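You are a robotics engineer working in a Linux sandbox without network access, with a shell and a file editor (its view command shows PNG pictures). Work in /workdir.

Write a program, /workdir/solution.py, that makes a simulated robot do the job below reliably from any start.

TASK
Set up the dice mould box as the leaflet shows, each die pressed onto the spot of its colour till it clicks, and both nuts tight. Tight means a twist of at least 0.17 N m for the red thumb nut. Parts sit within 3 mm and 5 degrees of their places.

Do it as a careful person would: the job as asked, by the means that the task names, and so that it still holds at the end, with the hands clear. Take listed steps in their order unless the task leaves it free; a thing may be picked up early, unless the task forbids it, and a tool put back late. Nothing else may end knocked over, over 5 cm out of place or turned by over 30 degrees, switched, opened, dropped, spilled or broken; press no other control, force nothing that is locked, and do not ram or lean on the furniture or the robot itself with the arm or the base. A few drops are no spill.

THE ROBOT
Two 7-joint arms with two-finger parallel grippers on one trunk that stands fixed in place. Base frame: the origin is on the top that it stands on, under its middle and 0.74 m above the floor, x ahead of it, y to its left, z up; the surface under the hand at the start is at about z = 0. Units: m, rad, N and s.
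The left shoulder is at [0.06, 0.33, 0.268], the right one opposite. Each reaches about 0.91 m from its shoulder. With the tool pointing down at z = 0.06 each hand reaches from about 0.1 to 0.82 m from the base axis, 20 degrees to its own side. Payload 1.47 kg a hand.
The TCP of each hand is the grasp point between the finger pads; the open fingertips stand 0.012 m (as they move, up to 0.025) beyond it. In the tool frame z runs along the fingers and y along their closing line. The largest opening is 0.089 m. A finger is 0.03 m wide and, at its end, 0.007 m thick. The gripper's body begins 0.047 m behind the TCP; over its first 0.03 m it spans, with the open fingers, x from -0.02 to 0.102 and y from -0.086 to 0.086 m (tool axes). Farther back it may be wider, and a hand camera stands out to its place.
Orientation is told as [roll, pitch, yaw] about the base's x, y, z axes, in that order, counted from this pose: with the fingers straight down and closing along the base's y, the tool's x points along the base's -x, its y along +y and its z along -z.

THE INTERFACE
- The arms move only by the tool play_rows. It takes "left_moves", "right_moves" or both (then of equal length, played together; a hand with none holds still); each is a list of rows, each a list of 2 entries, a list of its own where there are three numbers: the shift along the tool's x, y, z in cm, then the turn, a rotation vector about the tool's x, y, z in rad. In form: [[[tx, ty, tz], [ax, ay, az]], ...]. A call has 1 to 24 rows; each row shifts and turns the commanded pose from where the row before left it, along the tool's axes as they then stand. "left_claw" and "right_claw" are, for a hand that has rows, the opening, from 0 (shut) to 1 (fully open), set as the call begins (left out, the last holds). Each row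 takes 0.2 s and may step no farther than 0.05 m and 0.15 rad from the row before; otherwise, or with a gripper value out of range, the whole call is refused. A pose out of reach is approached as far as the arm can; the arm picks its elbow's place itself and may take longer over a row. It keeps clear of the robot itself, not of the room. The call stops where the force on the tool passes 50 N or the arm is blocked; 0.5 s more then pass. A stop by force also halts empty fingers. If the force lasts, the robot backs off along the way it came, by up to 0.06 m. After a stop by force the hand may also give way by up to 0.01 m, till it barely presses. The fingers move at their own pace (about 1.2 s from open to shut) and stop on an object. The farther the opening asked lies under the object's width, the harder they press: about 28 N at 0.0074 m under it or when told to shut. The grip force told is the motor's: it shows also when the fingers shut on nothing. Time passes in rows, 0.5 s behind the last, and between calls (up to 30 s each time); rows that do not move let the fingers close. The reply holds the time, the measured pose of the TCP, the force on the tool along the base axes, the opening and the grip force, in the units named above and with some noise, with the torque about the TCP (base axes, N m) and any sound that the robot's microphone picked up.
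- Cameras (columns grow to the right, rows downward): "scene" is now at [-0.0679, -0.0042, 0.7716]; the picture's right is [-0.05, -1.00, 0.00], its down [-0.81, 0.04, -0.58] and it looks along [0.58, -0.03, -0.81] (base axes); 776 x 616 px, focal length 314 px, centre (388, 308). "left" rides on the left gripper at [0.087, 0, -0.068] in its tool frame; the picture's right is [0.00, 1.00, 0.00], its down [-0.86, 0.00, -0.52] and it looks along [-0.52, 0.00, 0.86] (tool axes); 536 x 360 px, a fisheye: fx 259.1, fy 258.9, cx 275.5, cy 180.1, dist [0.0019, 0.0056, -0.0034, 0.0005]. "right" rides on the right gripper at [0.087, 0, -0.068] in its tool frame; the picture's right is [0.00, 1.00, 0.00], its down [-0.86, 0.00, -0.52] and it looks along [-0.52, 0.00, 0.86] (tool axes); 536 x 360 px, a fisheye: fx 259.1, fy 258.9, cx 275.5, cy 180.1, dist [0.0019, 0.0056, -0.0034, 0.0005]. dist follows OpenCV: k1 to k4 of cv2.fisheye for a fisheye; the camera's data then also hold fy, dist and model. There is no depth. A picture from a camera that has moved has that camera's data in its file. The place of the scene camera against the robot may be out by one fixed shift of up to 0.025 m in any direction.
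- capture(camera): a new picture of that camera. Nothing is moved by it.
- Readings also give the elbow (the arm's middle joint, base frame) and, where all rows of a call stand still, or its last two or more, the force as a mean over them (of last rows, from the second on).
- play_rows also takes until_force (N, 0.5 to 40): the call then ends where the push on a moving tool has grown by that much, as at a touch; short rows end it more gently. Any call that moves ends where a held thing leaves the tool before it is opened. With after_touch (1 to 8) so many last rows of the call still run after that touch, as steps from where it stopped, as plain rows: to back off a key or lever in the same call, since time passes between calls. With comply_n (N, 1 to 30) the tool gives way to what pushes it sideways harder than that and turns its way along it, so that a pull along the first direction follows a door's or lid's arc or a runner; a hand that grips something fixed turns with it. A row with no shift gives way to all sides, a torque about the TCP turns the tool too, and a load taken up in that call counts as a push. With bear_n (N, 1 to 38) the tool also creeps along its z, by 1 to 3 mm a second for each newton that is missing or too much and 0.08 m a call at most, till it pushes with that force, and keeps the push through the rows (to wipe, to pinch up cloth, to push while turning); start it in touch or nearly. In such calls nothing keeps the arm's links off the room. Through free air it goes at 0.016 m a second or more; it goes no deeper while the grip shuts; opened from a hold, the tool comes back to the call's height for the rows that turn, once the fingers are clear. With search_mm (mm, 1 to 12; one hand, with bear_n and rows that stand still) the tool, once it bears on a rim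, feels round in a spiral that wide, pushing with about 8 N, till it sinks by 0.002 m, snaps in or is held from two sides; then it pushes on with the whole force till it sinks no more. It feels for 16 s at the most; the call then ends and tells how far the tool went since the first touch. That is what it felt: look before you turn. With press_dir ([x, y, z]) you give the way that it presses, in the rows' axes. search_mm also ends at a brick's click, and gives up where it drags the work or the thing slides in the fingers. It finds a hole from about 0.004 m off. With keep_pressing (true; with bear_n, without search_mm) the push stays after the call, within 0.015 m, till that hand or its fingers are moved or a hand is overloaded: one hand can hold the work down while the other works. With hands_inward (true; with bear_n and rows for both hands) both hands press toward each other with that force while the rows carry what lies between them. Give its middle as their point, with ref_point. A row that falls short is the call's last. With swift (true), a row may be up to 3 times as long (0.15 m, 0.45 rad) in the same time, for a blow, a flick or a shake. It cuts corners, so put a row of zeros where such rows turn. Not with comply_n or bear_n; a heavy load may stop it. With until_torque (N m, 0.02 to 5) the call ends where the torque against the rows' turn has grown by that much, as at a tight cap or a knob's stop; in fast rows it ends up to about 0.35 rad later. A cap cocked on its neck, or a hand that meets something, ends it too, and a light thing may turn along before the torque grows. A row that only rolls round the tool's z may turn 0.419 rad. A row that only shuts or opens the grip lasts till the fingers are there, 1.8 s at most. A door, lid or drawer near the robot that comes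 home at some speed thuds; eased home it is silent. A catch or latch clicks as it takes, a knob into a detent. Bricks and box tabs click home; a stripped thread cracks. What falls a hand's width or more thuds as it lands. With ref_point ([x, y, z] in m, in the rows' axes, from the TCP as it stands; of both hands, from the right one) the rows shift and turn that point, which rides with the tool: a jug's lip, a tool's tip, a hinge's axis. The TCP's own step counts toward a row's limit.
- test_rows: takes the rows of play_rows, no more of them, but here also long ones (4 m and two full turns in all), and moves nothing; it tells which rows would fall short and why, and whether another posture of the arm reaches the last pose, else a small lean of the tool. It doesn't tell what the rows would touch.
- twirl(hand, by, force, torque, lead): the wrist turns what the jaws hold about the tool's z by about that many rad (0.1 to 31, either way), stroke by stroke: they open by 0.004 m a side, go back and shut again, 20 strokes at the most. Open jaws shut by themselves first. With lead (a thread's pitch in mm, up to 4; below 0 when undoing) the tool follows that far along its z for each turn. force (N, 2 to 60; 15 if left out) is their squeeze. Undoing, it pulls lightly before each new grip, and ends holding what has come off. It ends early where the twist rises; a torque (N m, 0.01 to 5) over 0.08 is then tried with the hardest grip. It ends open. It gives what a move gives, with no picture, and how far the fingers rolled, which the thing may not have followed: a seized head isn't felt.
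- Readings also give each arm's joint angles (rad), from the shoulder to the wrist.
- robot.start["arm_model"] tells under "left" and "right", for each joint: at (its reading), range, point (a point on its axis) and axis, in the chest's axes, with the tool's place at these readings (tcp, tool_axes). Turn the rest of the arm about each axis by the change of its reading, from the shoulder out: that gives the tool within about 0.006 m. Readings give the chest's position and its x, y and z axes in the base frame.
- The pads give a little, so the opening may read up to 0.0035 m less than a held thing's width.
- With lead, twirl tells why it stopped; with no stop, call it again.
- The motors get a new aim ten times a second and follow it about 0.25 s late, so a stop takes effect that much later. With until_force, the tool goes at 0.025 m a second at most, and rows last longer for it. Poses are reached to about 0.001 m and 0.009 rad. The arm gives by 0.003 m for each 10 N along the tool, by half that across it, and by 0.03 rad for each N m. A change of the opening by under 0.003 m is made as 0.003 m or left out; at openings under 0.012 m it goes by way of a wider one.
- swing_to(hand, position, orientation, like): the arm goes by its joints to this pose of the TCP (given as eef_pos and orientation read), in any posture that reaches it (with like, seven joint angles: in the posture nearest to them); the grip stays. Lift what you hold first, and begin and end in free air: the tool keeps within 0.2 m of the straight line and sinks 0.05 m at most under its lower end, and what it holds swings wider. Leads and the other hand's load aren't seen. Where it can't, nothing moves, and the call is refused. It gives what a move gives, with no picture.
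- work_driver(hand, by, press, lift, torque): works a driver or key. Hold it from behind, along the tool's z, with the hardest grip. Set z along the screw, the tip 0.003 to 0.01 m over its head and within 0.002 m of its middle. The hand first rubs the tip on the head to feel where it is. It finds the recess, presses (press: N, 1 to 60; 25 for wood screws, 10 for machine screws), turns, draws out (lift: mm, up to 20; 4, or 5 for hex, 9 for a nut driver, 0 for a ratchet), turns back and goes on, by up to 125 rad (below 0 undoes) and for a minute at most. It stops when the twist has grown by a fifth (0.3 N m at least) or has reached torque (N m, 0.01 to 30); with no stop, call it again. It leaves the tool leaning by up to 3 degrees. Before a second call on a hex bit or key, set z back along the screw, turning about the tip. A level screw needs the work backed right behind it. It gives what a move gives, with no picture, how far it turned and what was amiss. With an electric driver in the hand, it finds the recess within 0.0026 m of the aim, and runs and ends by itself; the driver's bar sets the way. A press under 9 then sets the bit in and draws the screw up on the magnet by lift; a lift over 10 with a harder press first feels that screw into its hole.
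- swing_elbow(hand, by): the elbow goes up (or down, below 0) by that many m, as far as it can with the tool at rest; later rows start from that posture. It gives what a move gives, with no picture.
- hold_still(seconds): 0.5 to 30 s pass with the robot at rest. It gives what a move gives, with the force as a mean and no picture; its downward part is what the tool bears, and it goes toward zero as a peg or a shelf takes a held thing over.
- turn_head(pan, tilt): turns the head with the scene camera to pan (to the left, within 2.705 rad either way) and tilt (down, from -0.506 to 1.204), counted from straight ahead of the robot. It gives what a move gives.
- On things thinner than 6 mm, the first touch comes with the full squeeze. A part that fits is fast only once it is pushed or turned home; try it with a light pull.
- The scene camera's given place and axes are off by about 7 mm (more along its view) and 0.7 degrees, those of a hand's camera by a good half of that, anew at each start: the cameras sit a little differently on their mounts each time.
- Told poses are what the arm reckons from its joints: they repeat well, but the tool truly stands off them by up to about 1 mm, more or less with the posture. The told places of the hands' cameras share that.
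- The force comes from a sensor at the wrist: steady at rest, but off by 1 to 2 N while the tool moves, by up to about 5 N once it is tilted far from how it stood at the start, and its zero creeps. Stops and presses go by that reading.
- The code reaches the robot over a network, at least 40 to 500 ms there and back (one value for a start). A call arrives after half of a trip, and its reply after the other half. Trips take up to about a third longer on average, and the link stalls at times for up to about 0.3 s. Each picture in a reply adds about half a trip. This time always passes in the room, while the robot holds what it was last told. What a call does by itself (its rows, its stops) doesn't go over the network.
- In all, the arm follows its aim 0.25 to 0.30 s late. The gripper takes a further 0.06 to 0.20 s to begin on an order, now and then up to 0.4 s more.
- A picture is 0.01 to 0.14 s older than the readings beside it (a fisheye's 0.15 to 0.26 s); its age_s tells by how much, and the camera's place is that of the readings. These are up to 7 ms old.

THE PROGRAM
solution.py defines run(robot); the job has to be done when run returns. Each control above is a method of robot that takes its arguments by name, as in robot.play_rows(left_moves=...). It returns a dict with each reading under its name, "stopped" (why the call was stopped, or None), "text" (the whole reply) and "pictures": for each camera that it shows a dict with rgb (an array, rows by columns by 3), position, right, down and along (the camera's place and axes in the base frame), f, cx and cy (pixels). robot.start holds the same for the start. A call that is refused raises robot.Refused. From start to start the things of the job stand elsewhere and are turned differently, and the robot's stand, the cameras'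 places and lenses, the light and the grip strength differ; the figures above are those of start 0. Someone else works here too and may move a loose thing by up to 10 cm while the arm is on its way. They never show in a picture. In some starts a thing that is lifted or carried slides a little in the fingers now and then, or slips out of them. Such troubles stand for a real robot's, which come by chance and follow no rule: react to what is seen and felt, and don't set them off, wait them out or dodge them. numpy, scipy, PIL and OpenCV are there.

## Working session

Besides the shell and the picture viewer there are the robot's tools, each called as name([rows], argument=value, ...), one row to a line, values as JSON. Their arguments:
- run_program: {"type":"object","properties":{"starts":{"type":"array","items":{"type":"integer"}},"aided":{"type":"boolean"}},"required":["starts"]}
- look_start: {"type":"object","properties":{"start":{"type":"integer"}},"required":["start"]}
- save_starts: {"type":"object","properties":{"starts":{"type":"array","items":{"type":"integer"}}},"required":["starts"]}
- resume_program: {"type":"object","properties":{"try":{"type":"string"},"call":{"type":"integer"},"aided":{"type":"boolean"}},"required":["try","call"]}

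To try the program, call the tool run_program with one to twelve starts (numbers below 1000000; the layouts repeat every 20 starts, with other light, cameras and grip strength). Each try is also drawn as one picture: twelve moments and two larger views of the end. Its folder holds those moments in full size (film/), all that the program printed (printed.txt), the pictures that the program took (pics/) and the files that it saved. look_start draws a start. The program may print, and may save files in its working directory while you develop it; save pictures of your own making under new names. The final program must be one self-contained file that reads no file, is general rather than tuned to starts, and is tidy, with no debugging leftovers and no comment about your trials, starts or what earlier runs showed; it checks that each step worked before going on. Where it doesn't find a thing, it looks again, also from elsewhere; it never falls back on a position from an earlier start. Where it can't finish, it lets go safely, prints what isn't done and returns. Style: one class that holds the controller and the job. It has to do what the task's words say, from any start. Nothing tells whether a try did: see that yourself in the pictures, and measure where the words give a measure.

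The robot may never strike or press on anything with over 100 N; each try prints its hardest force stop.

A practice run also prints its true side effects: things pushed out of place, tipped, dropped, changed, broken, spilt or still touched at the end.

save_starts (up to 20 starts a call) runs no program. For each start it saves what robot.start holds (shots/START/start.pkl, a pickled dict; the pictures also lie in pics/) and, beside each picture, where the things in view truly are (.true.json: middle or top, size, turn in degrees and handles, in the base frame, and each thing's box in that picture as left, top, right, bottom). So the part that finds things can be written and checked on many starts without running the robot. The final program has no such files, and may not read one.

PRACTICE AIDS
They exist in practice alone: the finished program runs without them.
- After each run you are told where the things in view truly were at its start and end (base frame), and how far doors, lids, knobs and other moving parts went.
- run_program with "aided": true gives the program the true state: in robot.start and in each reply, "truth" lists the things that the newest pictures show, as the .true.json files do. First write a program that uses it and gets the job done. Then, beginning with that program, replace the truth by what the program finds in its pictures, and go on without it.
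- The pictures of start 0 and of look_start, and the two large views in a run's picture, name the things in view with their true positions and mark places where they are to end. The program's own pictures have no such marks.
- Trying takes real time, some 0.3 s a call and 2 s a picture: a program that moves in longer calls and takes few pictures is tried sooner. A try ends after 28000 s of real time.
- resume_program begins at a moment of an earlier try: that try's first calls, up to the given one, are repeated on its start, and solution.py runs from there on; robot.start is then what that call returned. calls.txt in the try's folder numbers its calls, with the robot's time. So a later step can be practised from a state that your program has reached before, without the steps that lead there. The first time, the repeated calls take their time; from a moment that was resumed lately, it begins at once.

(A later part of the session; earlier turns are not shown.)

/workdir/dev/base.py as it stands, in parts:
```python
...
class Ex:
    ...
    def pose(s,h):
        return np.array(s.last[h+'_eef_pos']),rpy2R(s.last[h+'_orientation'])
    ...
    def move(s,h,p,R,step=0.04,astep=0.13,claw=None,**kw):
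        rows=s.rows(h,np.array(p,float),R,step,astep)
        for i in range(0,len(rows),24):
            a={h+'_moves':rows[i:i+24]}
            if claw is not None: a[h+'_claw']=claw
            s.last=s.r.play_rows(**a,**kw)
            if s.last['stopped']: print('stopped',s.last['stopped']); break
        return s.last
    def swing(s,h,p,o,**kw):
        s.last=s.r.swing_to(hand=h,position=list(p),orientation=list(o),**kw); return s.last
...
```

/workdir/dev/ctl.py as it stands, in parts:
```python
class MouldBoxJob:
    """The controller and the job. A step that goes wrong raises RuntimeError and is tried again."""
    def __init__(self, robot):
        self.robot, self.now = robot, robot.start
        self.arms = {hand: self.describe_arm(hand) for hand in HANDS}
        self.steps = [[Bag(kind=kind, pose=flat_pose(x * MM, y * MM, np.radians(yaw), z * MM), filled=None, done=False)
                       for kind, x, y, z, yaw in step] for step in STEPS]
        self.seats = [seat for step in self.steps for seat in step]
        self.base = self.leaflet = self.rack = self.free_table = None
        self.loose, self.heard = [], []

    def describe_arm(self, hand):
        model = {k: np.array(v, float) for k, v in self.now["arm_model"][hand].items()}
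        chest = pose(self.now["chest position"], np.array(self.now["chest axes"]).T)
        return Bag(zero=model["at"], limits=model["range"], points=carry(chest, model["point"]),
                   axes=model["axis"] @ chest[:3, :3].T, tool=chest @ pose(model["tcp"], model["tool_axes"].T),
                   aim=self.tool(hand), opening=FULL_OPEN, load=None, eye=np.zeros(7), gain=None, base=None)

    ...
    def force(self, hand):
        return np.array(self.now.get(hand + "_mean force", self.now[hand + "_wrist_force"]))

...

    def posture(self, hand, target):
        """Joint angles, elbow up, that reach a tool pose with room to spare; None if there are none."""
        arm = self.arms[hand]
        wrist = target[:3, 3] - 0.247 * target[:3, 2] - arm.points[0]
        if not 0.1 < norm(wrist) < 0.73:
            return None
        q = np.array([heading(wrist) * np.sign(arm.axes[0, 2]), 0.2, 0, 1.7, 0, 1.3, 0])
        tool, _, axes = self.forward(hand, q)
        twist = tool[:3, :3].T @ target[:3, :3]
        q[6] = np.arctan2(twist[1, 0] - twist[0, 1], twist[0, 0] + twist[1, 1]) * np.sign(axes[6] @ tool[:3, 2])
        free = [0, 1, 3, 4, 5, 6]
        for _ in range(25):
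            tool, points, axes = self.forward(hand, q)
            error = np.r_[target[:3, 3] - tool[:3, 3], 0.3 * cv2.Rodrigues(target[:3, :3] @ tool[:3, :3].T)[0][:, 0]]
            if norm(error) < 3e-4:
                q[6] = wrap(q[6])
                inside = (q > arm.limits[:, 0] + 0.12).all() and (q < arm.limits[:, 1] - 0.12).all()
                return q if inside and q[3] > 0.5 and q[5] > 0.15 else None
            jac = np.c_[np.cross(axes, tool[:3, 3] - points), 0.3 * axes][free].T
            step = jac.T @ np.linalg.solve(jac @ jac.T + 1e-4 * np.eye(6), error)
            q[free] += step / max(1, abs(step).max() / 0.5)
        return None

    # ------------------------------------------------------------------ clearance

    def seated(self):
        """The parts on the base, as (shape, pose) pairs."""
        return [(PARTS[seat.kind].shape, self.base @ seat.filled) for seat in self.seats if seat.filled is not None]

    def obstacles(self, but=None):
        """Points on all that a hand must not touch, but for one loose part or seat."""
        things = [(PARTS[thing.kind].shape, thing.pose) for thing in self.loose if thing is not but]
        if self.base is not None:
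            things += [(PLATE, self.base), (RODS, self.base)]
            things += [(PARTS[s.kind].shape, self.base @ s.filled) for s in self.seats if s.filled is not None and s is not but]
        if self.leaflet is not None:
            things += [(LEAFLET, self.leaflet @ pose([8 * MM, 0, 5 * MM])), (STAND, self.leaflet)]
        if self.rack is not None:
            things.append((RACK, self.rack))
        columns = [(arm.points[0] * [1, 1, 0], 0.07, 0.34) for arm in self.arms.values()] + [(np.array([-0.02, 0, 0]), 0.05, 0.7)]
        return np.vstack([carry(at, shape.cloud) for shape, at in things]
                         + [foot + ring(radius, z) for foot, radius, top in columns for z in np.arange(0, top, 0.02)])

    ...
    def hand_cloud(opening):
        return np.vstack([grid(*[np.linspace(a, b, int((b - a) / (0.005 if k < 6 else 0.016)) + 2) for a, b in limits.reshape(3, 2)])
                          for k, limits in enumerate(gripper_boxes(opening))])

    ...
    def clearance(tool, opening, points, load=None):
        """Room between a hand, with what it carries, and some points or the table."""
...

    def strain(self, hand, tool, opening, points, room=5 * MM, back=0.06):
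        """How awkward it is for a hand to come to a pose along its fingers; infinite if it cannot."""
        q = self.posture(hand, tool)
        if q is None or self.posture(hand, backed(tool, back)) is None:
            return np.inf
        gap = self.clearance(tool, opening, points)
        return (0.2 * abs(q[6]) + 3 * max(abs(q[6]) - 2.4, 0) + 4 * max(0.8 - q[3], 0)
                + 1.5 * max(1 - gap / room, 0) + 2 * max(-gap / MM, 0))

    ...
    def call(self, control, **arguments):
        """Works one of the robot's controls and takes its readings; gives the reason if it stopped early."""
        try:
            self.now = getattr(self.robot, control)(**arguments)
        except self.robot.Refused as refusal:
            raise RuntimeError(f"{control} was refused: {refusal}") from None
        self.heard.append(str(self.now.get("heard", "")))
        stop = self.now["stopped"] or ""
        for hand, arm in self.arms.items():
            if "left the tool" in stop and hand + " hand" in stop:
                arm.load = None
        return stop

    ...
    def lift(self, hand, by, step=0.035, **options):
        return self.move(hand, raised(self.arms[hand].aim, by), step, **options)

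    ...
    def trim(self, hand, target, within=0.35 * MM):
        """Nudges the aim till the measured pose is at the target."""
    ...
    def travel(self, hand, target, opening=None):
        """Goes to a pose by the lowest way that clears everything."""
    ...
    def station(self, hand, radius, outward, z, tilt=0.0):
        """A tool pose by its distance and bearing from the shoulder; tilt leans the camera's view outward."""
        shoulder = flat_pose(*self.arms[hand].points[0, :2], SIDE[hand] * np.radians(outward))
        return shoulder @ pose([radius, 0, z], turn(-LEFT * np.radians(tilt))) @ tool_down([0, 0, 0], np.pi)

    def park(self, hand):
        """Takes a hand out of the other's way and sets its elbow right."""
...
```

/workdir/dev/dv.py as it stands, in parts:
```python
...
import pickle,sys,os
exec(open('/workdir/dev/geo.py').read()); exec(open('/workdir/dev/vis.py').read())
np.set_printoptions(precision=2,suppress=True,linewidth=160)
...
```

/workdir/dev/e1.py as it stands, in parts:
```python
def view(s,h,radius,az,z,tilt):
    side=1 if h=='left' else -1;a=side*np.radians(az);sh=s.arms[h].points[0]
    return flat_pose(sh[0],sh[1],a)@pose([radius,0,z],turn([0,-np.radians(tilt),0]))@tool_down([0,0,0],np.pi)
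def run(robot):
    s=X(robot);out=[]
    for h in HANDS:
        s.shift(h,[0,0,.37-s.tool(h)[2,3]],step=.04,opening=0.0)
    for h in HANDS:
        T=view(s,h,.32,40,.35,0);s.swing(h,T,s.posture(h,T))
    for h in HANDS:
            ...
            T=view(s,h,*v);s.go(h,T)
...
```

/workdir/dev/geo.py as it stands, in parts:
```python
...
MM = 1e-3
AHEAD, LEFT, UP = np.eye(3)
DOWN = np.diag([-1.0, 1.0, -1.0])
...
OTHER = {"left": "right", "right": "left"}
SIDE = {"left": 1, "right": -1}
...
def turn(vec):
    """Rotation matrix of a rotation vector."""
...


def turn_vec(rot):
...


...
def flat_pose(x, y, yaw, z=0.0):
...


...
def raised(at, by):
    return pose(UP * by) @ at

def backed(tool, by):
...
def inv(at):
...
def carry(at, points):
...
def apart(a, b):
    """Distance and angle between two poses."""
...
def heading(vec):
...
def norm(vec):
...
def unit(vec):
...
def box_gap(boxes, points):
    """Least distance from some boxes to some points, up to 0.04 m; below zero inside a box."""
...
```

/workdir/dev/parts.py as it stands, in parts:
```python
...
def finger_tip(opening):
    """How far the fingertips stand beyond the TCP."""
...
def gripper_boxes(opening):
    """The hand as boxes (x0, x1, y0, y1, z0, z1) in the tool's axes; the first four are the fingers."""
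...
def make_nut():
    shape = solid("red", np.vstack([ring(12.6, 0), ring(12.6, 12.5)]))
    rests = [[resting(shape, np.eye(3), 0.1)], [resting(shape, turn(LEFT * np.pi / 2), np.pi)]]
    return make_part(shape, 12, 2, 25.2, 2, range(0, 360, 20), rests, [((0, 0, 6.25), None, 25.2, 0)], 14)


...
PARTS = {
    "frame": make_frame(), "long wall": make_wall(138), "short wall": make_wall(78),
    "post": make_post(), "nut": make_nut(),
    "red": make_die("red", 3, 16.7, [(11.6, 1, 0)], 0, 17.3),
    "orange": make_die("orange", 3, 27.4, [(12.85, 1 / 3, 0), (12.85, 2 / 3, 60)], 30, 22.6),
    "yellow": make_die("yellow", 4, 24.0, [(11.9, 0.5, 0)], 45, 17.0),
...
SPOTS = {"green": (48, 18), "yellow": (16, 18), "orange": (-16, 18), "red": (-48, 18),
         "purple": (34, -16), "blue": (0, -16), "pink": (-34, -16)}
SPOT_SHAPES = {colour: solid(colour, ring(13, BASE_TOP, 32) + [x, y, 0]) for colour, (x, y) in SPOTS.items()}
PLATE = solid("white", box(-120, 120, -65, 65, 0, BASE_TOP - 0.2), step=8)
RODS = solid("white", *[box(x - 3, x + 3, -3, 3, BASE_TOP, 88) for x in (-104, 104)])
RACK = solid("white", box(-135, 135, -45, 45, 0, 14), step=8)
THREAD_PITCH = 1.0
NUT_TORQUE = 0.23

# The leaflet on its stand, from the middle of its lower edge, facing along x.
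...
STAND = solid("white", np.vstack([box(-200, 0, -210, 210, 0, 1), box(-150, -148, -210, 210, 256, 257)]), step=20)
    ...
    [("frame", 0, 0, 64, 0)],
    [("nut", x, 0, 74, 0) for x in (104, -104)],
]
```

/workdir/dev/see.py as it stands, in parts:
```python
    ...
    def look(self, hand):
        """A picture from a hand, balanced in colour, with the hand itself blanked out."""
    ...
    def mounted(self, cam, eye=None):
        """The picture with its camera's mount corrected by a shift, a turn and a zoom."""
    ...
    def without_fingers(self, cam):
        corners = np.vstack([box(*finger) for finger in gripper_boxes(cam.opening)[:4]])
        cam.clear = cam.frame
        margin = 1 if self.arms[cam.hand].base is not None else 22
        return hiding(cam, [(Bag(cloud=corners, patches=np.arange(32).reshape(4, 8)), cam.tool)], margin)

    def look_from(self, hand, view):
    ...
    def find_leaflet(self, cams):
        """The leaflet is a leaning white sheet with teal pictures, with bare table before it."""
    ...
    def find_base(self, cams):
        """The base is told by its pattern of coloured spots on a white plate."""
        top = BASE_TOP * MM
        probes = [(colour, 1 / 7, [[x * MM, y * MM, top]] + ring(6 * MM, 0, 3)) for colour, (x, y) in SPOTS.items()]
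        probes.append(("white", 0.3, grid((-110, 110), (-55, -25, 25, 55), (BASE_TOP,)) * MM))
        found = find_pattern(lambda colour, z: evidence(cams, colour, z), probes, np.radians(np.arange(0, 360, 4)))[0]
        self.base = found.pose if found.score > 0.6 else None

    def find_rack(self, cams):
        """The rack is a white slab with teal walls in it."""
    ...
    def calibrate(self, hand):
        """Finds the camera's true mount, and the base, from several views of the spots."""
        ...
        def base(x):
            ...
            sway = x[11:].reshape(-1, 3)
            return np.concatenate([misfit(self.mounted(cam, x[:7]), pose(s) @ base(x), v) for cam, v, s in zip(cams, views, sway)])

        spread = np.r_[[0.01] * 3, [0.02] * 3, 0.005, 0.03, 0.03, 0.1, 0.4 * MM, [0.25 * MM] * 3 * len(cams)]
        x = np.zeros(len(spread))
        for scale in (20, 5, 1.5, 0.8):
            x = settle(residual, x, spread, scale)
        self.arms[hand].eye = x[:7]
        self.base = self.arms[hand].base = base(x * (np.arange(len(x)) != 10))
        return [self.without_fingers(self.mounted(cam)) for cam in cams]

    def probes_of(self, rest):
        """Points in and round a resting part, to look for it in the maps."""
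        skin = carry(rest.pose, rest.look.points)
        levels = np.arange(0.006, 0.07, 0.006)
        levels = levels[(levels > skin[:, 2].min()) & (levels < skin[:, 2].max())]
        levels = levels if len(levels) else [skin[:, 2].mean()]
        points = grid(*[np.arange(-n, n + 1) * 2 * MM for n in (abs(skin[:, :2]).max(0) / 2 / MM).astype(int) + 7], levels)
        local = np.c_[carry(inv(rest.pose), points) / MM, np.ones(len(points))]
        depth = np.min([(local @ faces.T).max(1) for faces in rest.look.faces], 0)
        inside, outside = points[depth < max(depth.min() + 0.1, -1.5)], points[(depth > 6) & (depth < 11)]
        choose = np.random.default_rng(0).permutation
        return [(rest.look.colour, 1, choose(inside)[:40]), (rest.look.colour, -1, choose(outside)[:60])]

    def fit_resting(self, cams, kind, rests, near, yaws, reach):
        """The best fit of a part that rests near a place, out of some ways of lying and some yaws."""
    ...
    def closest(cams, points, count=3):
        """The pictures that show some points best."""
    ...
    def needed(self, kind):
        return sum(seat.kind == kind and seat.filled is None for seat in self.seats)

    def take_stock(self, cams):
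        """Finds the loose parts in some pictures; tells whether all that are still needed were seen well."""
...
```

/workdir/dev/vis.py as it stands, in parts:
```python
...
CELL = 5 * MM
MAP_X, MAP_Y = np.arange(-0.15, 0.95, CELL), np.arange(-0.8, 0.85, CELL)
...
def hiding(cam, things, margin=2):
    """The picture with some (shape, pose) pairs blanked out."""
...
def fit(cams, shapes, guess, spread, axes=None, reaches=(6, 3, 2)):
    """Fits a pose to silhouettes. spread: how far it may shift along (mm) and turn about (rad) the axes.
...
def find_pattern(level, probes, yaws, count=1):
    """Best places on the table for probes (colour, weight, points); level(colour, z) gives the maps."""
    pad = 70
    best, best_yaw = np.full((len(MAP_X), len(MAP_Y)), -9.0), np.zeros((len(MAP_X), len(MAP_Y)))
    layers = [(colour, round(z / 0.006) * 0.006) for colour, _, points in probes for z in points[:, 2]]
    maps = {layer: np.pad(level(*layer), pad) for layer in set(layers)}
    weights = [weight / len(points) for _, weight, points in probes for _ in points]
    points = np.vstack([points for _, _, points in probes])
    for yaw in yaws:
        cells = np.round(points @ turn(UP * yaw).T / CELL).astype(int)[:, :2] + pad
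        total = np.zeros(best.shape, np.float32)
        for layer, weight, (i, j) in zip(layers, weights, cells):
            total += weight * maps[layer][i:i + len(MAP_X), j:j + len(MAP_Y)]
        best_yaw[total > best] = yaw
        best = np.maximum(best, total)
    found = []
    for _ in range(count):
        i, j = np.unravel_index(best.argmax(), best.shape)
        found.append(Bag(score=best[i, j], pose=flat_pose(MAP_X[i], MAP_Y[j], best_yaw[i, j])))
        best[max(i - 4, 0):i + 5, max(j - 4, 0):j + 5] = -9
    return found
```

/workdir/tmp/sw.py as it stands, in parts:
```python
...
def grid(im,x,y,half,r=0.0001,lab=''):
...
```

```bash
cd /workdir; export OMP_NUM_THREADS=1 OPENBLAS_NUM_THREADS=1; rm -f dev/base.py dev/cam.py dev/dv.py dev/e1.py dev/e_assembly.py; cat > tmp/ed.py <<'E'
def sub(f,a,b):
    f='/workdir/dev/'+f+'.py';s=open(f).read(); assert s.count(a)==1,(f,s.count(a),a); open(f,'w').write(s.replace(a,b))
def cut(f,a,b,new):
    f='/workdir/dev/'+f+'.py';s=open(f).read(); assert s.count(a)==1,(f,s.count(a),a); i=s.index(a);j=len(s) if b is None else s.index(b,i+1); open(f,'w').write(s[:i]+new+s[j:])
E
python - <<'E'
exec(open('/workdir/tmp/ed.py').read())
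sub('vis','''        best[max(i - 4, 0):i + 5, max(j - 4, 0):j + 5] = -9
''','''        ends = carry(found[-1].pose, np.outer((-0.7, 0.7), AHEAD) * points[:, 0].max())
        ends = np.round((ends[:, :2] - [MAP_X[0], MAP_Y[0]]) / CELL).astype(int)[:, ::-1].tolist()
        cv2.line(best, *ends, -9, 7)
''')
sub('see','''        return [(rest.look.colour, 1, choose(inside)[:40]), (rest.look.colour, -1, choose(outside)[:60])]
''','''        ends = outside[abs(outside[:, 1]) <= abs(inside[:, 1]).max()]
        return [(rest.look.colour, weight, choose(some)[:40]) for weight, some in ((1, inside), (-0.6, outside), (-0.4, ends))]
''')
sub('see','margin = 1 if self.arms[cam.hand].base is not None else 22','margin = 1 if self.arms[cam.hand].eye.any() else 22')
sub('see','self.base = self.arms[hand].base = base(','self.base = base(')
sub('ctl','eye=np.zeros(7), gain=None, base=None)','eye=np.zeros(7), gain=None)')
sub('ctl','''        self.loose, self.heard = [], []
''','''        self.loose, self.clicks, self.postures = [], 0, {}
''')
sub('ctl','''        self.heard.append(str(self.now.get("heard", "")))
''','''        self.clicks += any(sound in str(self.now.get("heard")) for sound in ("snap", "click"))
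''')
sub('ctl','''    def posture(self, hand, target):
        """Joint angles, elbow up, that reach a tool pose with room to spare; None if there are none."""
        arm = self.arms[hand]
''','''    def posture(self, hand, target):
        """Joint angles, elbow up, that reach a tool pose with the forearm clear of the leaflet; else None."""
        key = hand, (np.round(target, 4) + 0.0).tobytes()
        if key not in self.postures:
            self.postures[key] = self.solve(hand, target)
        q, forearm = self.postures[key]
        if q is not None and self.leaflet is not None:
            local = np.c_[carry(inv(self.leaflet), forearm) / MM, np.ones(len(forearm))]
            if (local @ STAND.faces[0].T).max(1).min() < 60:
                return None
        return q

    def solve(self, hand, target):
        """Joint angles for a tool pose, with room to spare at each joint, and points along the forearm."""
        arm = self.arms[hand]
''')
sub('ctl','''        if not 0.1 < norm(wrist) < 0.73:
            return None
''','''        if not 0.1 < norm(wrist) < 0.73:
            return None, None
''')
sub('ctl','''                return q if inside and q[3] > 0.5 and q[5] > 0.15 else None
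''','''                return q if inside and q[3] > 0.5 and q[5] > 0.15 else None, np.linspace(points[3], points[5], 8)
''')
sub('ctl','''            q[free] += step / max(1, abs(step).max() / 0.5)
        return None
''','''            q[free] += step / max(1, abs(step).max() / 0.5)
        return None, None
''')
sub('ctl','''    def strain(self, hand, tool, opening, points, room=5 * MM, back=0.06):''','''    def strain(self, hand, tool, opening, points, room=5 * MM, load=None):''')
sub('ctl','backed(tool, back)','backed(tool, 0.06)')
sub('ctl','gap = self.clearance(tool, opening, points)\n','gap = self.clearance(tool, opening, points, load)\n')
sub('ctl','''            things += [(PLATE, self.base), (RODS, self.base)]
            things += [(PARTS[s.kind].shape, self.base @ s.filled) for s in self.seats if s.filled is not None and s is not but]
''','''            things += [(PLATE, self.base), (RODS, self.base)] + self.seated(but)
''')
sub('ctl','''    def seated(self):''','''    def seated(self, but=None):''')
sub('ctl','''for seat in self.seats if seat.filled is not None]''','''for seat in self.seats
                if seat.filled is not None and seat is not but]''')
sub('ctl','filled=None, done=False)','filled=None)')
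sub('parts','''    [("nut", x, 0, 74, 0) for x in (104, -104)],''','''    [("nut", x, 0, 80, 0) for x in (104, -104)],''')
sub('parts','''25.2, 2, range(0, 360, 20), rests, [((0, 0, 6.25), None, 25.2, 0)], 14)''','''25.2, 2.5, range(0, 360, 30), rests, [((0, 0, 6.25), None, 25.2, 0)], 8)''')
sub('parts','''THREAD_PITCH = 1.0
''','''THREAD_PITCH = 1.0
THREAD_LENGTH = 6.0
''')
open('/workdir/dev/parts.py','a').write('''# Where each hand looks at the table from: distance and bearing from its shoulder, height and tilt.
STATIONS = [(0.42, 18, 0.32, 20), (0.5, -15, 0.32, 0), (0.44, -30, 0.32, 20), (0.3, -45, 0.33, 0), (0.32, 40, 0.33, 0)]
MORE_STATIONS = [(0.55, 12, 0.32, -10), (0.6, -20, 0.32, -15), (0.5, -42, 0.32, -10), (0.3, -10, 0.34, -15), (0.25, 35, 0.34, -15)]


''')
s=open('/workdir/dev/parts.py').read().replace('for x in (104, -104)],\n]\n\n\n# Where','for x in (104, -104)],\n]\n\n# Where');open('/workdir/dev/parts.py','w').write(s)
E
cat >> dev/see.py <<'E'
    def tour(self, stations):
        """Pictures of the table from both hands."""
        cams = []
        for hand in HANDS:
            self.park(OTHER[hand])
            for view in (self.station(hand, *station) for station in stations):
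                if self.posture(hand, view) is not None:
                    cams.append(self.look_from(hand, view))
            self.park(hand)
        return cams

    def refit_base(self, cams, spread=2.0):
        """Corrects the base's pose by what shows of it; tells whether it was seen where it was thought to be."""
        frame = next(seat for seat in self.seats if seat.kind == "frame")
        covers = self.seated(frame) + [(PARTS[arm.load.kind].shape, self.tool(hand) @ arm.load.hold)
                                       for hand, arm in self.arms.items() if arm.load]
        if frame.filled is None:
            marks, at = [PLATE, *SPOT_SHAPES.values()], np.eye(4)
        else:
            marks, at, covers = [PARTS["frame"].shape], frame.filled, [c for c in covers if c[0].colour == "red"]
        found = fit([hiding(cam, covers) for cam in cams], marks, self.base @ at, (spread, spread, 0, 0, 0, spread / 100),
                    reaches=(9, 6, 3, 2))
        if found.score > 0.3:
            self.base = found.pose @ inv(at)
        return found.score > 0.3

    def survey(self, kind, cams=None):
        """Finds the base and the loose parts afresh, and looks from elsewhere if no part of a kind shows."""
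        cams = cams or self.tour(STATIONS)
        for stations in (MORE_STATIONS, None):
            if not self.refit_base(self.closest(cams, carry(self.base, PLATE.points)), 4):
                self.find_base(cams)
                self.refit_base(self.closest(cams, carry(self.base, PLATE.points)), 6)
            self.find_rack(cams)
            self.take_stock(cams)
            if stations is None or self.things(kind) or not self.needed(kind):
                break
            cams = cams + self.tour(stations)

    def things(self, kind):
        return [thing for thing in self.loose if thing.kind == kind and thing.score > 0.2]

    def alone(self, cam, kind, thing=None):
        """The picture without the things that might be taken for a part of a kind."""
        colour = PARTS[kind].shape.colour
        alike = (colour, "teal", "green", "blue") if colour == "glass" else (colour, "glass") if colour == "teal" else (colour,)
        known = [(PARTS[t.kind].shape, t.pose) for t in self.loose if t is not thing and t.score > 0.2]
        known += self.seated() + [(spot, self.base) for spot in SPOT_SHAPES.values()]
        return hiding(cam, [(shape, at) for shape, at in known if shape.colour in alike])

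    def inspect(self, hand, thing):
        """Finds a loose part's pose anew from close by."""
        cam = self.alone(self.look(hand), thing.kind, thing)
        period = thing.rests[0].period
        yaws = np.arange(0, period, 0.26) if period < 3 else [a + b for a in (0, np.pi)[:1 + (period > 4)] for b in (-0.15, 0, 0.15)]
        vars(thing).update(vars(self.fit_resting([cam], thing.kind, thing.rests, thing.spot, yaws, 12)))
        if thing.score < 0.35:
            raise RuntimeError(f"the {thing.kind} part is not where it was")

    def refit_load(self, hand, cams):
        """Finds how a part sits in the fingers, where it may have slid."""
        load, tool = self.arms[hand].load, self.tool(hand)
        if self.width(hand) < 0.6 * load.width:
            self.arms[hand].load = None
            raise RuntimeError(f"the {load.kind} part has slipped out")
        firm = load.kind not in SPOTS
        spread = (1.5, 0.2, 1.5, 0.005, 0.03, 0.005) if firm else (1.5, 0.7, 1.5, 0.03, 0.06, 0.05)
        found = fit([self.alone(cam, load.kind) for cam in cams], [PARTS[load.kind].shape], tool @ load.hold, spread,
                    tool @ pose(UP * 0.017))
        if found.score > 0.25:
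            load.hold = inv(tool) @ found.pose
        return found

E
cat > dev/job.py <<'E'
    # ------------------------------------------------------------------ choosing

    @staticmethod
    def grasps(thing):
        """Ways to take a part: ready for its seat if it stands upright, else in a pinch from above."""
        part = PARTS[thing.kind]
        for at in (thing.pose @ flip for flip in part.flips):
            if at[2, 2] > 0.8:
                return [Bag(kind=thing.kind, tool=at @ grip, hold=inv(grip), width=part.width, ready=True, cost=0)
                        for grip in part.grips]
        floor, rot, ways = carry(thing.pose, part.shape.points)[:, 2].min(), thing.pose[:3, :3], []
        for (point, across, width, cost), sign, lean in itertools.product(part.pinches, (1, -1), (0, 0.3, -0.3)):
            line = sign * (rot @ across if across is not None else unit(np.cross(rot[:, 2], UP + 0.01 * rot[:, 0])))
            if abs(line[2]) < 0.6:
                along = turn(line * lean) @ unit(line * line[2] - UP)
                tool = pose(carry(thing.pose, point), np.c_[np.cross(line, along), line, along])
                tips = carry(tool, grid((-15 * MM, 15 * MM), (-width / 2 - 0.012, width / 2 + 0.012), (0,)))
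                depth = min(8 * MM, (tips[:, 2].min() - floor - MM) / -along[2])
                tool = backed(tool, finger_tip(width) - depth)
                behind = carry(inv(tool) @ thing.pose, part.middle)[0] < -2 * MM
                if depth > min(0.15 * width, carry(thing.pose, point)[2] - floor - 1.5 * MM):
                    ways.append(Bag(kind=thing.kind, tool=tool, hold=inv(tool) @ thing.pose, width=width, ready=False,
                                    cost=cost + 2 * abs(lean) + 0.8 * behind))
        return ways

    def seating(self, hand, seat, hold, points):
        """The easiest of a part's like poses in its seat for a hand that holds it so."""
        part = PARTS[seat.kind]
        costs = [self.strain(hand, self.base @ seat.pose @ spin @ inv(hold), part.width + 6 * MM, points) for spin in part.spins]
        return Bag(cost=min(costs), goal=seat.pose @ part.spins[np.argmin(costs)])

    def choose(self, seat, things, hands):
        """The easiest way for one of some hands to fetch one of some parts for a seat."""
        grips, everything, ways = PARTS[seat.kind].grips, self.obstacles(), []
        reach = {(hand, k): min(self.seating(hand, seat, inv(grip), everything).cost, 6)
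                 for hand in HANDS for k, grip in enumerate(grips if seat.kind == "frame" else grips[:1])}
        for thing in things:
            points = self.obstacles(thing)
            for (k, way), hand, play in itertools.product(enumerate(self.grasps(thing)), hands, (16, 8)):
                onward = reach.get((hand, k), reach[hand, 0]) if way.ready else 3 + reach[OTHER[hand], 0]
                shift, angle = apart(self.tool(hand), way.tool)
                cost = way.cost + onward + 0.5 * (play < 16) + shift + 0.25 * angle + 2 * max(0.4 - thing.score, 0)
                cost += self.strain(hand, way.tool, way.width + play * MM, points)
                ways.append(Bag(**{**vars(way), "cost": cost}, thing=thing, hand=hand, opening=way.width + play * MM))
        best = min(ways, key=lambda way: way.cost, default=None)
        if best is None or best.cost > 30:
            raise RuntimeError(f"no {seat.kind} part is in reach")
        return best

    def room_at(self, x, y):
        """How far the table is bare round a point."""
        return self.free_table[abs(MAP_X - x).argmin(), abs(MAP_Y - y).argmin()]

    def plan_meeting(self, giver):
        """Where a hand offers its load, and the other's grip on it; None if the hands would clash."""
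        taker, load = OTHER[giver], self.arms[giver].load
        part, points = PARTS[load.kind], self.obstacles()
        clouds = [self.hand_cloud(load.width + extra) for extra in (0, 12 * MM)]
        gaps = np.array([[box_gap(gripper_boxes(part.width + 12 * MM), carry(inv(load.hold @ flip @ grip), np.vstack(clouds)))
                          for grip in part.grips] for flip in part.flips])
        flip, gaps = part.flips[gaps.max(1).argmax()], gaps[gaps.max(1).argmax()]
        grips = [(grip, 1.5 * max(1 - gap / (4 * MM), 0)) for grip, gap in zip(part.grips, gaps) if gap > 0.3 * MM]
        if not grips:
            return None
        facing = (load.hold @ flip @ part.grips[0])[:3, 2]
        across = unit(UP - facing)
        side = unit(np.cross(UP + facing - 0.05 * AHEAD, across))
        here, middle = self.tool(giver)[:3, 3], carry(load.hold, part.middle)
        places = [(norm(here[:2] - (x, y)) + 25 * max(0.07 - self.room_at(x, y), 0), x, y)
                  for x in np.arange(0.24, 0.66, 0.05) for y in np.arange(-0.45, 0.46, 0.05)]
        options = sorted((cost + 9 * z + 0.6 * abs(yaw) + 0.7 * abs(roll), x, y, z, yaw, roll) for cost, x, y in places
                         for z in (0.045, 0.075, 0.11, 0.17) for yaw in (0, 0.4, -0.4, 0.8, -0.8) for roll in (0, 0.4, -0.4, 1.57, -1.57))
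        best, tried = Bag(cost=9), 0
        for cost, x, y, z, yaw, roll in options:
            if cost > best.cost - 0.9 or tried > (200 if best.cost < 9 else 3000):
                break
            rot = (turn(UP * (yaw - SIDE[giver] * np.pi / 2)) @ turn(AHEAD * (np.pi + roll))
                   @ np.array([across, side, np.cross(across, side)]))
            offer = pose((x, y, z) - rot @ middle, rot)
            second = offer @ load.hold @ flip
            if all(norm(tool[:3, 3] - 0.3 * tool[:3, 2] - self.arms[hand].points[0]) < 0.72
                   for hand, tool in ((giver, offer), (taker, second @ grips[0][0]))):
                tried += 1
                cost += self.strain(giver, offer, load.width + 12 * MM, points, 20 * MM, load)
                for grip, squeeze in grips if cost < best.cost else ():
                    total = cost + squeeze + self.strain(taker, second @ grip, part.width + 12 * MM, points, 20 * MM)
                    if total < best.cost:
                        best = Bag(cost=total, offer=offer, flip=flip, grip=grip)
        return best if best.cost < 9 else None

    # ------------------------------------------------------------------ handling

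    def approach(self, hand, tool):
        """Brings the open fingers round a part, and gives up if they meet anything on the way."""
        if self.move(hand, tool, 4 * MM, until_force=5):
            if apart(self.tool(hand), tool)[0] > 7 * MM:
                self.move(hand, backed(self.arms[hand].aim, 0.03))
                raise RuntimeError("the fingers met something")
            self.sink(hand, tool, 3)
            self.move(hand, backed(self.arms[hand].aim, MM))

    def sink(self, hand, target, force, step=1.5 * MM):
        """Goes slowly towards a pose till a touch; tells whether there was one."""
        start = self.arms[hand].aim
        count = int(apart(start, target)[0] / step) + 1
        poses = [pose(point, target[:3, :3]) for point in np.linspace(start[:3, 3], target[:3, 3], count + 1)[1:]]
        return self.play(hand, poses, until_force=force)

    def take(self, hand, way):
        """Shuts the fingers on a part and notes how it sits in them."""
        opening = self.arms[hand].opening
        self.grip(hand, 0)
        if not 0.6 * way.width < self.width(hand) < way.width + 3.5 * MM:
            self.let_go(hand, opening)
            raise RuntimeError(f"the fingers did not get the {way.kind} part")
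        off = inv(self.tool(hand)) @ way.tool
        hold = pose(off[:3, 3] * [1, 0, 1], turn(turn_vec(off[:3, :3]) * LEFT)) @ way.hold
        self.arms[hand].load = Bag(kind=way.kind, hold=hold, width=self.width(hand), ready=way.ready)

    def let_go(self, hand, opening, back=0.05):
        self.arms[hand].load = None
        self.grip(hand, opening)
        self.move(hand, backed(self.arms[hand].aim, back), 0.02)

    def fetch(self, seat):
        """Picks up a part for a seat; gives the hand that holds it."""
        way = self.choose(seat, self.things(seat.kind), HANDS)
        hand, thing = way.hand, way.thing
        self.park(OTHER[hand])
        for _ in range(3):
            view = backed(way.tool, 0.05)
            self.travel(hand, view, way.opening)
            self.inspect(hand, thing)
            way = self.choose(seat, [thing], [hand])
            shift, angle = apart(view, backed(way.tool, 0.05))
            if shift < 10 * MM and angle < 0.4:
                break
        self.move(hand, backed(way.tool, 0.04), opening=way.opening)
        self.approach(hand, way.tool)
        self.take(hand, way)
        self.loose = [other for other in self.loose if other is not thing]
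        return hand

    def hand_over(self, giver, meeting):
        """Passes a part to the other hand, which takes it ready for its seat."""
        taker, load = OTHER[giver], self.arms[giver].load
        part = PARTS[load.kind]

        def target():
            return self.tool(giver) @ load.hold @ meeting.flip @ meeting.grip

        self.travel(giver, meeting.offer)
        cams = [self.look(giver)]
        self.refit_load(giver, cams)
        self.travel(taker, backed(target(), 0.06), part.width + 12 * MM)
        self.move(taker, backed(target(), 0.035))
        self.refit_load(giver, cams + [self.look(taker)])
        self.move(taker, backed(target(), 0.025))
        self.trim(taker, backed(target(), 0.025), 0.6 * MM)
        self.approach(taker, self.arms[taker].aim @ pose(UP * 0.025))
        self.take(taker, Bag(kind=load.kind, tool=target(), hold=inv(meeting.grip), width=part.width, ready=True))
        self.let_go(giver, load.width + 12 * MM)
        self.park(giver)

    def set_down(self, hand):
        """Puts a load on the bare table where both hands reach it; a nut on its rim is tipped over."""
        load = self.arms[hand].load
        part, points = PARTS[load.kind], self.obstacles()
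        tipped = load.kind == "nut" and not load.ready
        lean = turn(LEFT * 1.05 * np.sign(load.hold[0, 2]) * tipped)
        rot = load.hold[:3, :3].T if load.ready else DOWN @ lean
        held = carry(pose(rot=rot) @ load.hold, part.shape.points)
        fingers = carry(pose(rot=rot), self.hand_cloud(load.width))
        middle = (held.min(0) + held.max(0)) / 2
        over = pose([-middle[0], -middle[1], -min(held[:, 2].min(), fingers[:, 2].min())], rot)
        room = norm((held - middle)[:, :2]).max() + 0.05
        spots = sorted((30 * max(room - self.room_at(x, y), 0) + norm(self.tool(hand)[:2, 3] - (x, y))
                        + sum(12 * max(norm(arm.points[0, :2] - (x, y)) - 0.6, 0) for arm in self.arms.values()), x, y)
                       for x in np.arange(0.1, 0.75, 0.025) for y in np.arange(-0.5, 0.5, 0.025) if self.room_at(x, y) > room - 0.04)
        options = [(cost, flat_pose(x, y, yaw)) for cost, x, y in spots[:40] for yaw in np.arange(8) * np.pi / 4]
        costs = [cost + self.strain(hand, spot @ over, load.width + 12 * MM, points, 15 * MM)
                 + 100 * max(0.03 - box_gap(np.c_[held.min(0), held.max(0)].reshape(1, 6) , carry(inv(spot @ pose(over[:3, 3])), points)), 0)
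                 for cost, spot in options]
        if min(costs, default=np.inf) == np.inf:
            raise RuntimeError("there is no room to set a part down")
        spot = options[np.argmin(costs)][1]
        self.travel(hand, raised(spot @ over, 0.02))
        self.sink(hand, raised(spot @ over, -3 * MM), 2.5)
        at = self.tool(hand) @ load.hold
        self.let_go(hand, load.width + 12 * MM)
        if not load.ready or "wall" in load.kind:
            return self.survey(load.kind)
        rests = next(rests for rests in part.rests if rests[0].pose[2, 2] > 0.99)
        self.loose.append(Bag(kind=load.kind, pose=at, score=1, rests=rests, spot=flat_pose(*at[:2, 3], heading(at[:3, 0]))))

    def press(self, hand, most):
        """Presses down step by step till a click or the most force, giving way sideways; tells whether it clicked."""
        arm, clicks, zero = self.arms[hand], self.clicks, self.force(hand)
        start = self.tool(hand)
        for _ in range(12):
            push = self.force(hand) - zero
            if self.clicks > clicks or push[2] > most - 2 or self.tool(hand)[2, 3] < start[2, 3] - 6 * MM:
                break
            self.play(hand, [pose([*(push[:2] / 7000), -min(2.2 * MM, (most - push[2]) / 3300)]) @ arm.aim] * 2)
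        self.move(hand, self.tool(hand), 4 * MM)
        return self.clicks > clicks

    def feel_top(self, hand, at, top, opening=0.0):
        """Touches a seated part's top with the fingertips; gives how far it stands above where it should."""
        tool = pose(carry(at, UP * (top + finger_tip(opening))), turn(UP * heading(self.tool(hand)[:3, 1] @ turn(UP * np.pi / 2))) @ DOWN)
        self.move(hand, raised(tool, 0.012), opening=opening)
        self.grip(hand, opening)
        touched = self.sink(hand, raised(tool, -5 * MM), 3)
        return self.tool(hand)[2, 3] - tool[2, 3] if touched else -np.inf

    def lower_in(self, hand, tool, entry):
        """Lowers a part into its seat, feeling for the mouth if it lands on the rim; tells whether it went in."""
        def height():
            return self.tool(hand)[2, 3] - tool[2, 3]

        clicks = self.clicks
        self.move(hand, raised(tool, entry + 4 * MM), 0.015)
        self.trim(hand, raised(tool, entry + 4 * MM))
        bottom = raised(self.arms[hand].aim, -entry - 4 * MM)
        touched = self.sink(hand, raised(bottom, max(entry - 8 * MM, -3 * MM)), 4)
        for _ in range(3):
            if not touched:
                here = self.arms[hand].aim
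                self.sink(hand, raised(here, bottom[2, 3] - 3 * MM - here[2, 3]), 5, 2.5 * MM)
            if height() < 2.5 * MM or self.clicks > clicks:
                return True
            before = height()
            self.play(hand, [self.arms[hand].aim] * 2, bear_n=8, search_mm=3)
            self.arms[hand].aim, touched = self.tool(hand), False
            if before - height() < MM:
                break
        return height() < 2.5 * MM or self.clicks > clicks

    def put_in(self, hand, seat):
        """Sets the load into its seat, and makes sure that it is home."""
        part, load = PARTS[seat.kind], self.arms[hand].load
        top, clicks = part.shape.points[:, 2].max(), self.clicks
        goal = self.seating(hand, seat, load.hold, self.obstacles()).goal
        hover = 0.045 if seat.kind in SPOTS else part.entry + 0.018
        self.travel(hand, raised(self.base @ goal @ inv(load.hold), hover))
        for attempt in range(3):
            cam = self.look(hand)
            if not self.refit_base([cam]):
                raise RuntimeError("the base is not where it was")
            self.refit_load(hand, [cam])
            if self.lower_in(hand, self.base @ goal @ inv(load.hold), part.entry):
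                break
            self.move(hand, raised(self.base @ goal @ inv(load.hold), hover), 0.015)
        else:
            raise RuntimeError(f"the {seat.kind} part does not go into its seat")
        if seat.kind in SPOTS and self.clicks == clicks:
            self.press(hand, 24)
        self.let_go(hand, max(load.width + 6 * MM, 12 * MM), 0.035)
        if seat.kind == "frame":
            self.lift(hand, 0.05)
            found = fit([self.look(hand)], [part.shape], self.base @ goal, (2, 2, 2, 0.03, 0.03, 0.03))
            home = found.score > 0.3 and norm(found.x[:3]) < 3 * MM and norm(found.x[3:]) < 0.04
        elif seat.kind in SPOTS:
            if self.clicks == clicks and abs(self.feel_top(hand, self.base @ goal, top)) < 5 * MM:
                self.press(hand, 42)
            home = self.clicks > clicks
        else:
            home = abs(self.feel_top(hand, self.base @ goal, top, 12 * MM * (seat.kind == "nut"))) < 2.5 * MM
        self.lift(hand, 0.03)
        if not home:
            raise RuntimeError(f"the {seat.kind} part is not home")
        seat.filled = goal

    def fill(self, seat):
        """Takes a part to a seat, or as near as a place on the table from where it can go on."""
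        hand = self.fetch(seat)
        for _ in range(2):
            load = self.arms[hand].load
            if load.ready and self.seating(hand, seat, load.hold, self.obstacles()).cost < 12:
                return self.put_in(hand, seat)
            meeting = (not load.ready or "wall" in seat.kind) and self.plan_meeting(hand)
            if not meeting:
                break
            self.hand_over(hand, meeting)
            hand = OTHER[hand]
        load = self.arms[hand].load
        if load.ready and self.seating(hand, seat, load.hold, self.obstacles()).cost < 12:
            return self.put_in(hand, seat)
        return self.set_down(hand)

    def turn_nut(self, seat, turns):
        """Turns a nut down by at most so many turns; gives the turns made and whether it came tight."""
        part, points = PARTS["nut"], self.obstacles(seat)
        hand, grip = min(itertools.product(HANDS, part.grips),
                         key=lambda way: self.strain(way[0], self.base @ seat.filled @ way[1], 0.04, points))
        self.park(OTHER[hand])
        self.travel(hand, raised(self.base @ seat.filled @ grip, 0.045), 0.04)
        found = fit([self.look(hand)], [part.shape], self.base @ seat.filled, (2, 2, 0.3, 0, 0, 0))
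        if found.score < 0.25:
            seat.filled = None
            raise RuntimeError("a nut is not on its rod")
        self.move(hand, raised(found.pose @ grip, 0.015))
        self.trim(hand, raised(found.pose @ grip, 0.015))
        self.approach(hand, raised(self.arms[hand].aim, -0.015))
        made, stop = 0, ""
        while turns - made > 0.05 and not stop:
            stop = self.call("twirl", hand=hand, by=min(turns - made, 3) * 2 * np.pi, force=15, torque=NUT_TORQUE, lead=THREAD_PITCH)
            made += max(self.now["fingers rolled"] / 2 / np.pi, 0 if stop else 0.1)
        self.arms[hand].aim = self.tool(hand)
        seat.filled = raised(seat.filled, -made * THREAD_PITCH * MM)
        self.let_go(hand, 0.04, 0.03)
        return made, "torque asked" in stop

    def tighten(self):
        """Runs one nut nearly down, so that the other cannot lever the frame up, then tightens them in turn."""
        first, second = self.steps[-1]
        if first.filled[2, 3] > first.pose[2, 3] - MM:
            self.turn_nut(first, THREAD_LENGTH / THREAD_PITCH - 1)
        firm = 0
        for seat in (second, first) * 3:
            made, tight = self.turn_nut(seat, 9)
            if not tight:
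                raise RuntimeError("a nut does not come tight")
            firm = firm + 1 if made < 0.25 else 1
            if firm > 1 and seat is second or firm > 2:
                break
        self.tight = True

    # ------------------------------------------------------------------ the job

    def get_ready(self):
        """Finds the base and the leaflet, and calibrates both cameras."""
        for hand in HANDS:
            self.lift(hand, 0.37 - self.tool(hand)[2, 3], opening=0.0)
        for hand in HANDS:
            self.swing(hand, self.station(hand, 0.32, 40, 0.34))
        cams = []
        for stations in (STATIONS, MORE_STATIONS):
            cams += self.tour(stations)
            self.find_leaflet(cams)
            self.find_base(cams)
            if self.base is not None and self.leaflet is not None:
                break
        if self.base is None:
            raise RuntimeError("the base cannot be found")
        for hand in HANDS:
            cams += self.calibrate(hand)
            self.park(hand)
        cams = [self.without_fingers(self.mounted(cam)) for cam in cams]
        self.find_leaflet(cams)
        self.survey(self.seats[0].kind, cams)

    def free_hands(self):
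        """Sets down what the hands hold and parks them."""
        for hand, arm in self.arms.items():
            if arm.load and self.width(hand) < 0.6 * arm.load.width:
                arm.load = None
        for hand in sorted(HANDS, key=lambda hand: self.arms[hand].load is not None):
            arm = self.arms[hand]
            arm.aim = self.tool(hand)
            if arm.aim[2, 3] < 0.2:
                self.move(hand, backed(arm.aim, 0.04), 0.015)
            if arm.load:
                self.set_down(hand)
            self.park(hand)

    def work(self):
        """Does the leaflet's steps in their order; after a setback it looks at everything afresh."""
        setbacks, troubled = 0, False
        while not self.tight and setbacks < 30:
            seat = next((seat for seat in self.seats if seat.filled is None), None)
            try:
                if self.free_table is None:
                    self.get_ready()
                elif troubled:
                    self.free_hands()
                    self.survey(seat.kind if seat else "nut")
                troubled = False
                self.fill(seat) if seat else self.tighten()
            except RuntimeError as setback:
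                print("Setback:", setback)
                setbacks, troubled = setbacks + 1, True
        self.free_hands()
        missing = [seat.kind for seat in self.seats if seat.filled is None]
        print("Done." if self.tight else f"Not done: {', '.join(missing + ['tightening the nuts'])}.")


def run(robot):
    MouldBoxJob(robot).work()
E
python - <<'E'
exec(open('/workdir/tmp/ed.py').read())
sub('ctl','self.loose, self.clicks, self.postures = [], 0, {}','self.loose, self.clicks, self.postures, self.tight = [], 0, {}, False')
sub('see','self.base = found.pose if found.score > 0.6 else None','self.base = found.pose if found.score > 0.6 else self.base')
E
df -h /workdir | tail -1; (timeout 500 python tmp/t7.py 14 16 18 2>&1 | cut -c1-175)
```

```text
/dev/vda        252G  1.7G   80G   3% /
14 False 18 1.5+3.7s frame 0.54/0.95 r0 e8 | long  0.60/0.72 r0 e6 | long  0.58/0.71 r0 e6 | short 0.54/0.81 r0 e9 | short 0.48/0.84 r0 e5 | post 0.43/0.70 r0 e11 | post 0.39/
16 False 18 1.4+3.7s frame 0.37/0.96 r0 e5 | long  0.72/0.66 r0 e2 | long  0.66/0.60 r0 e3 | short 0.87/0.77 r0 e3 | short 0.71/0.75 r0 e2 | post 0.70/0.77 r0 e1 | post 0.70/0
18 False 18 1.4+3.7s frame 0.57/0.95 r0 e4 | long  0.91/0.62 r0 e5 | long  0.71/0.60 r0 e5 | short 0.78/0.68 r0 e3 | short 0.77/0.67 r0 e3 | post 0.71/0.70 r0 e3 | post 0.45/0
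```

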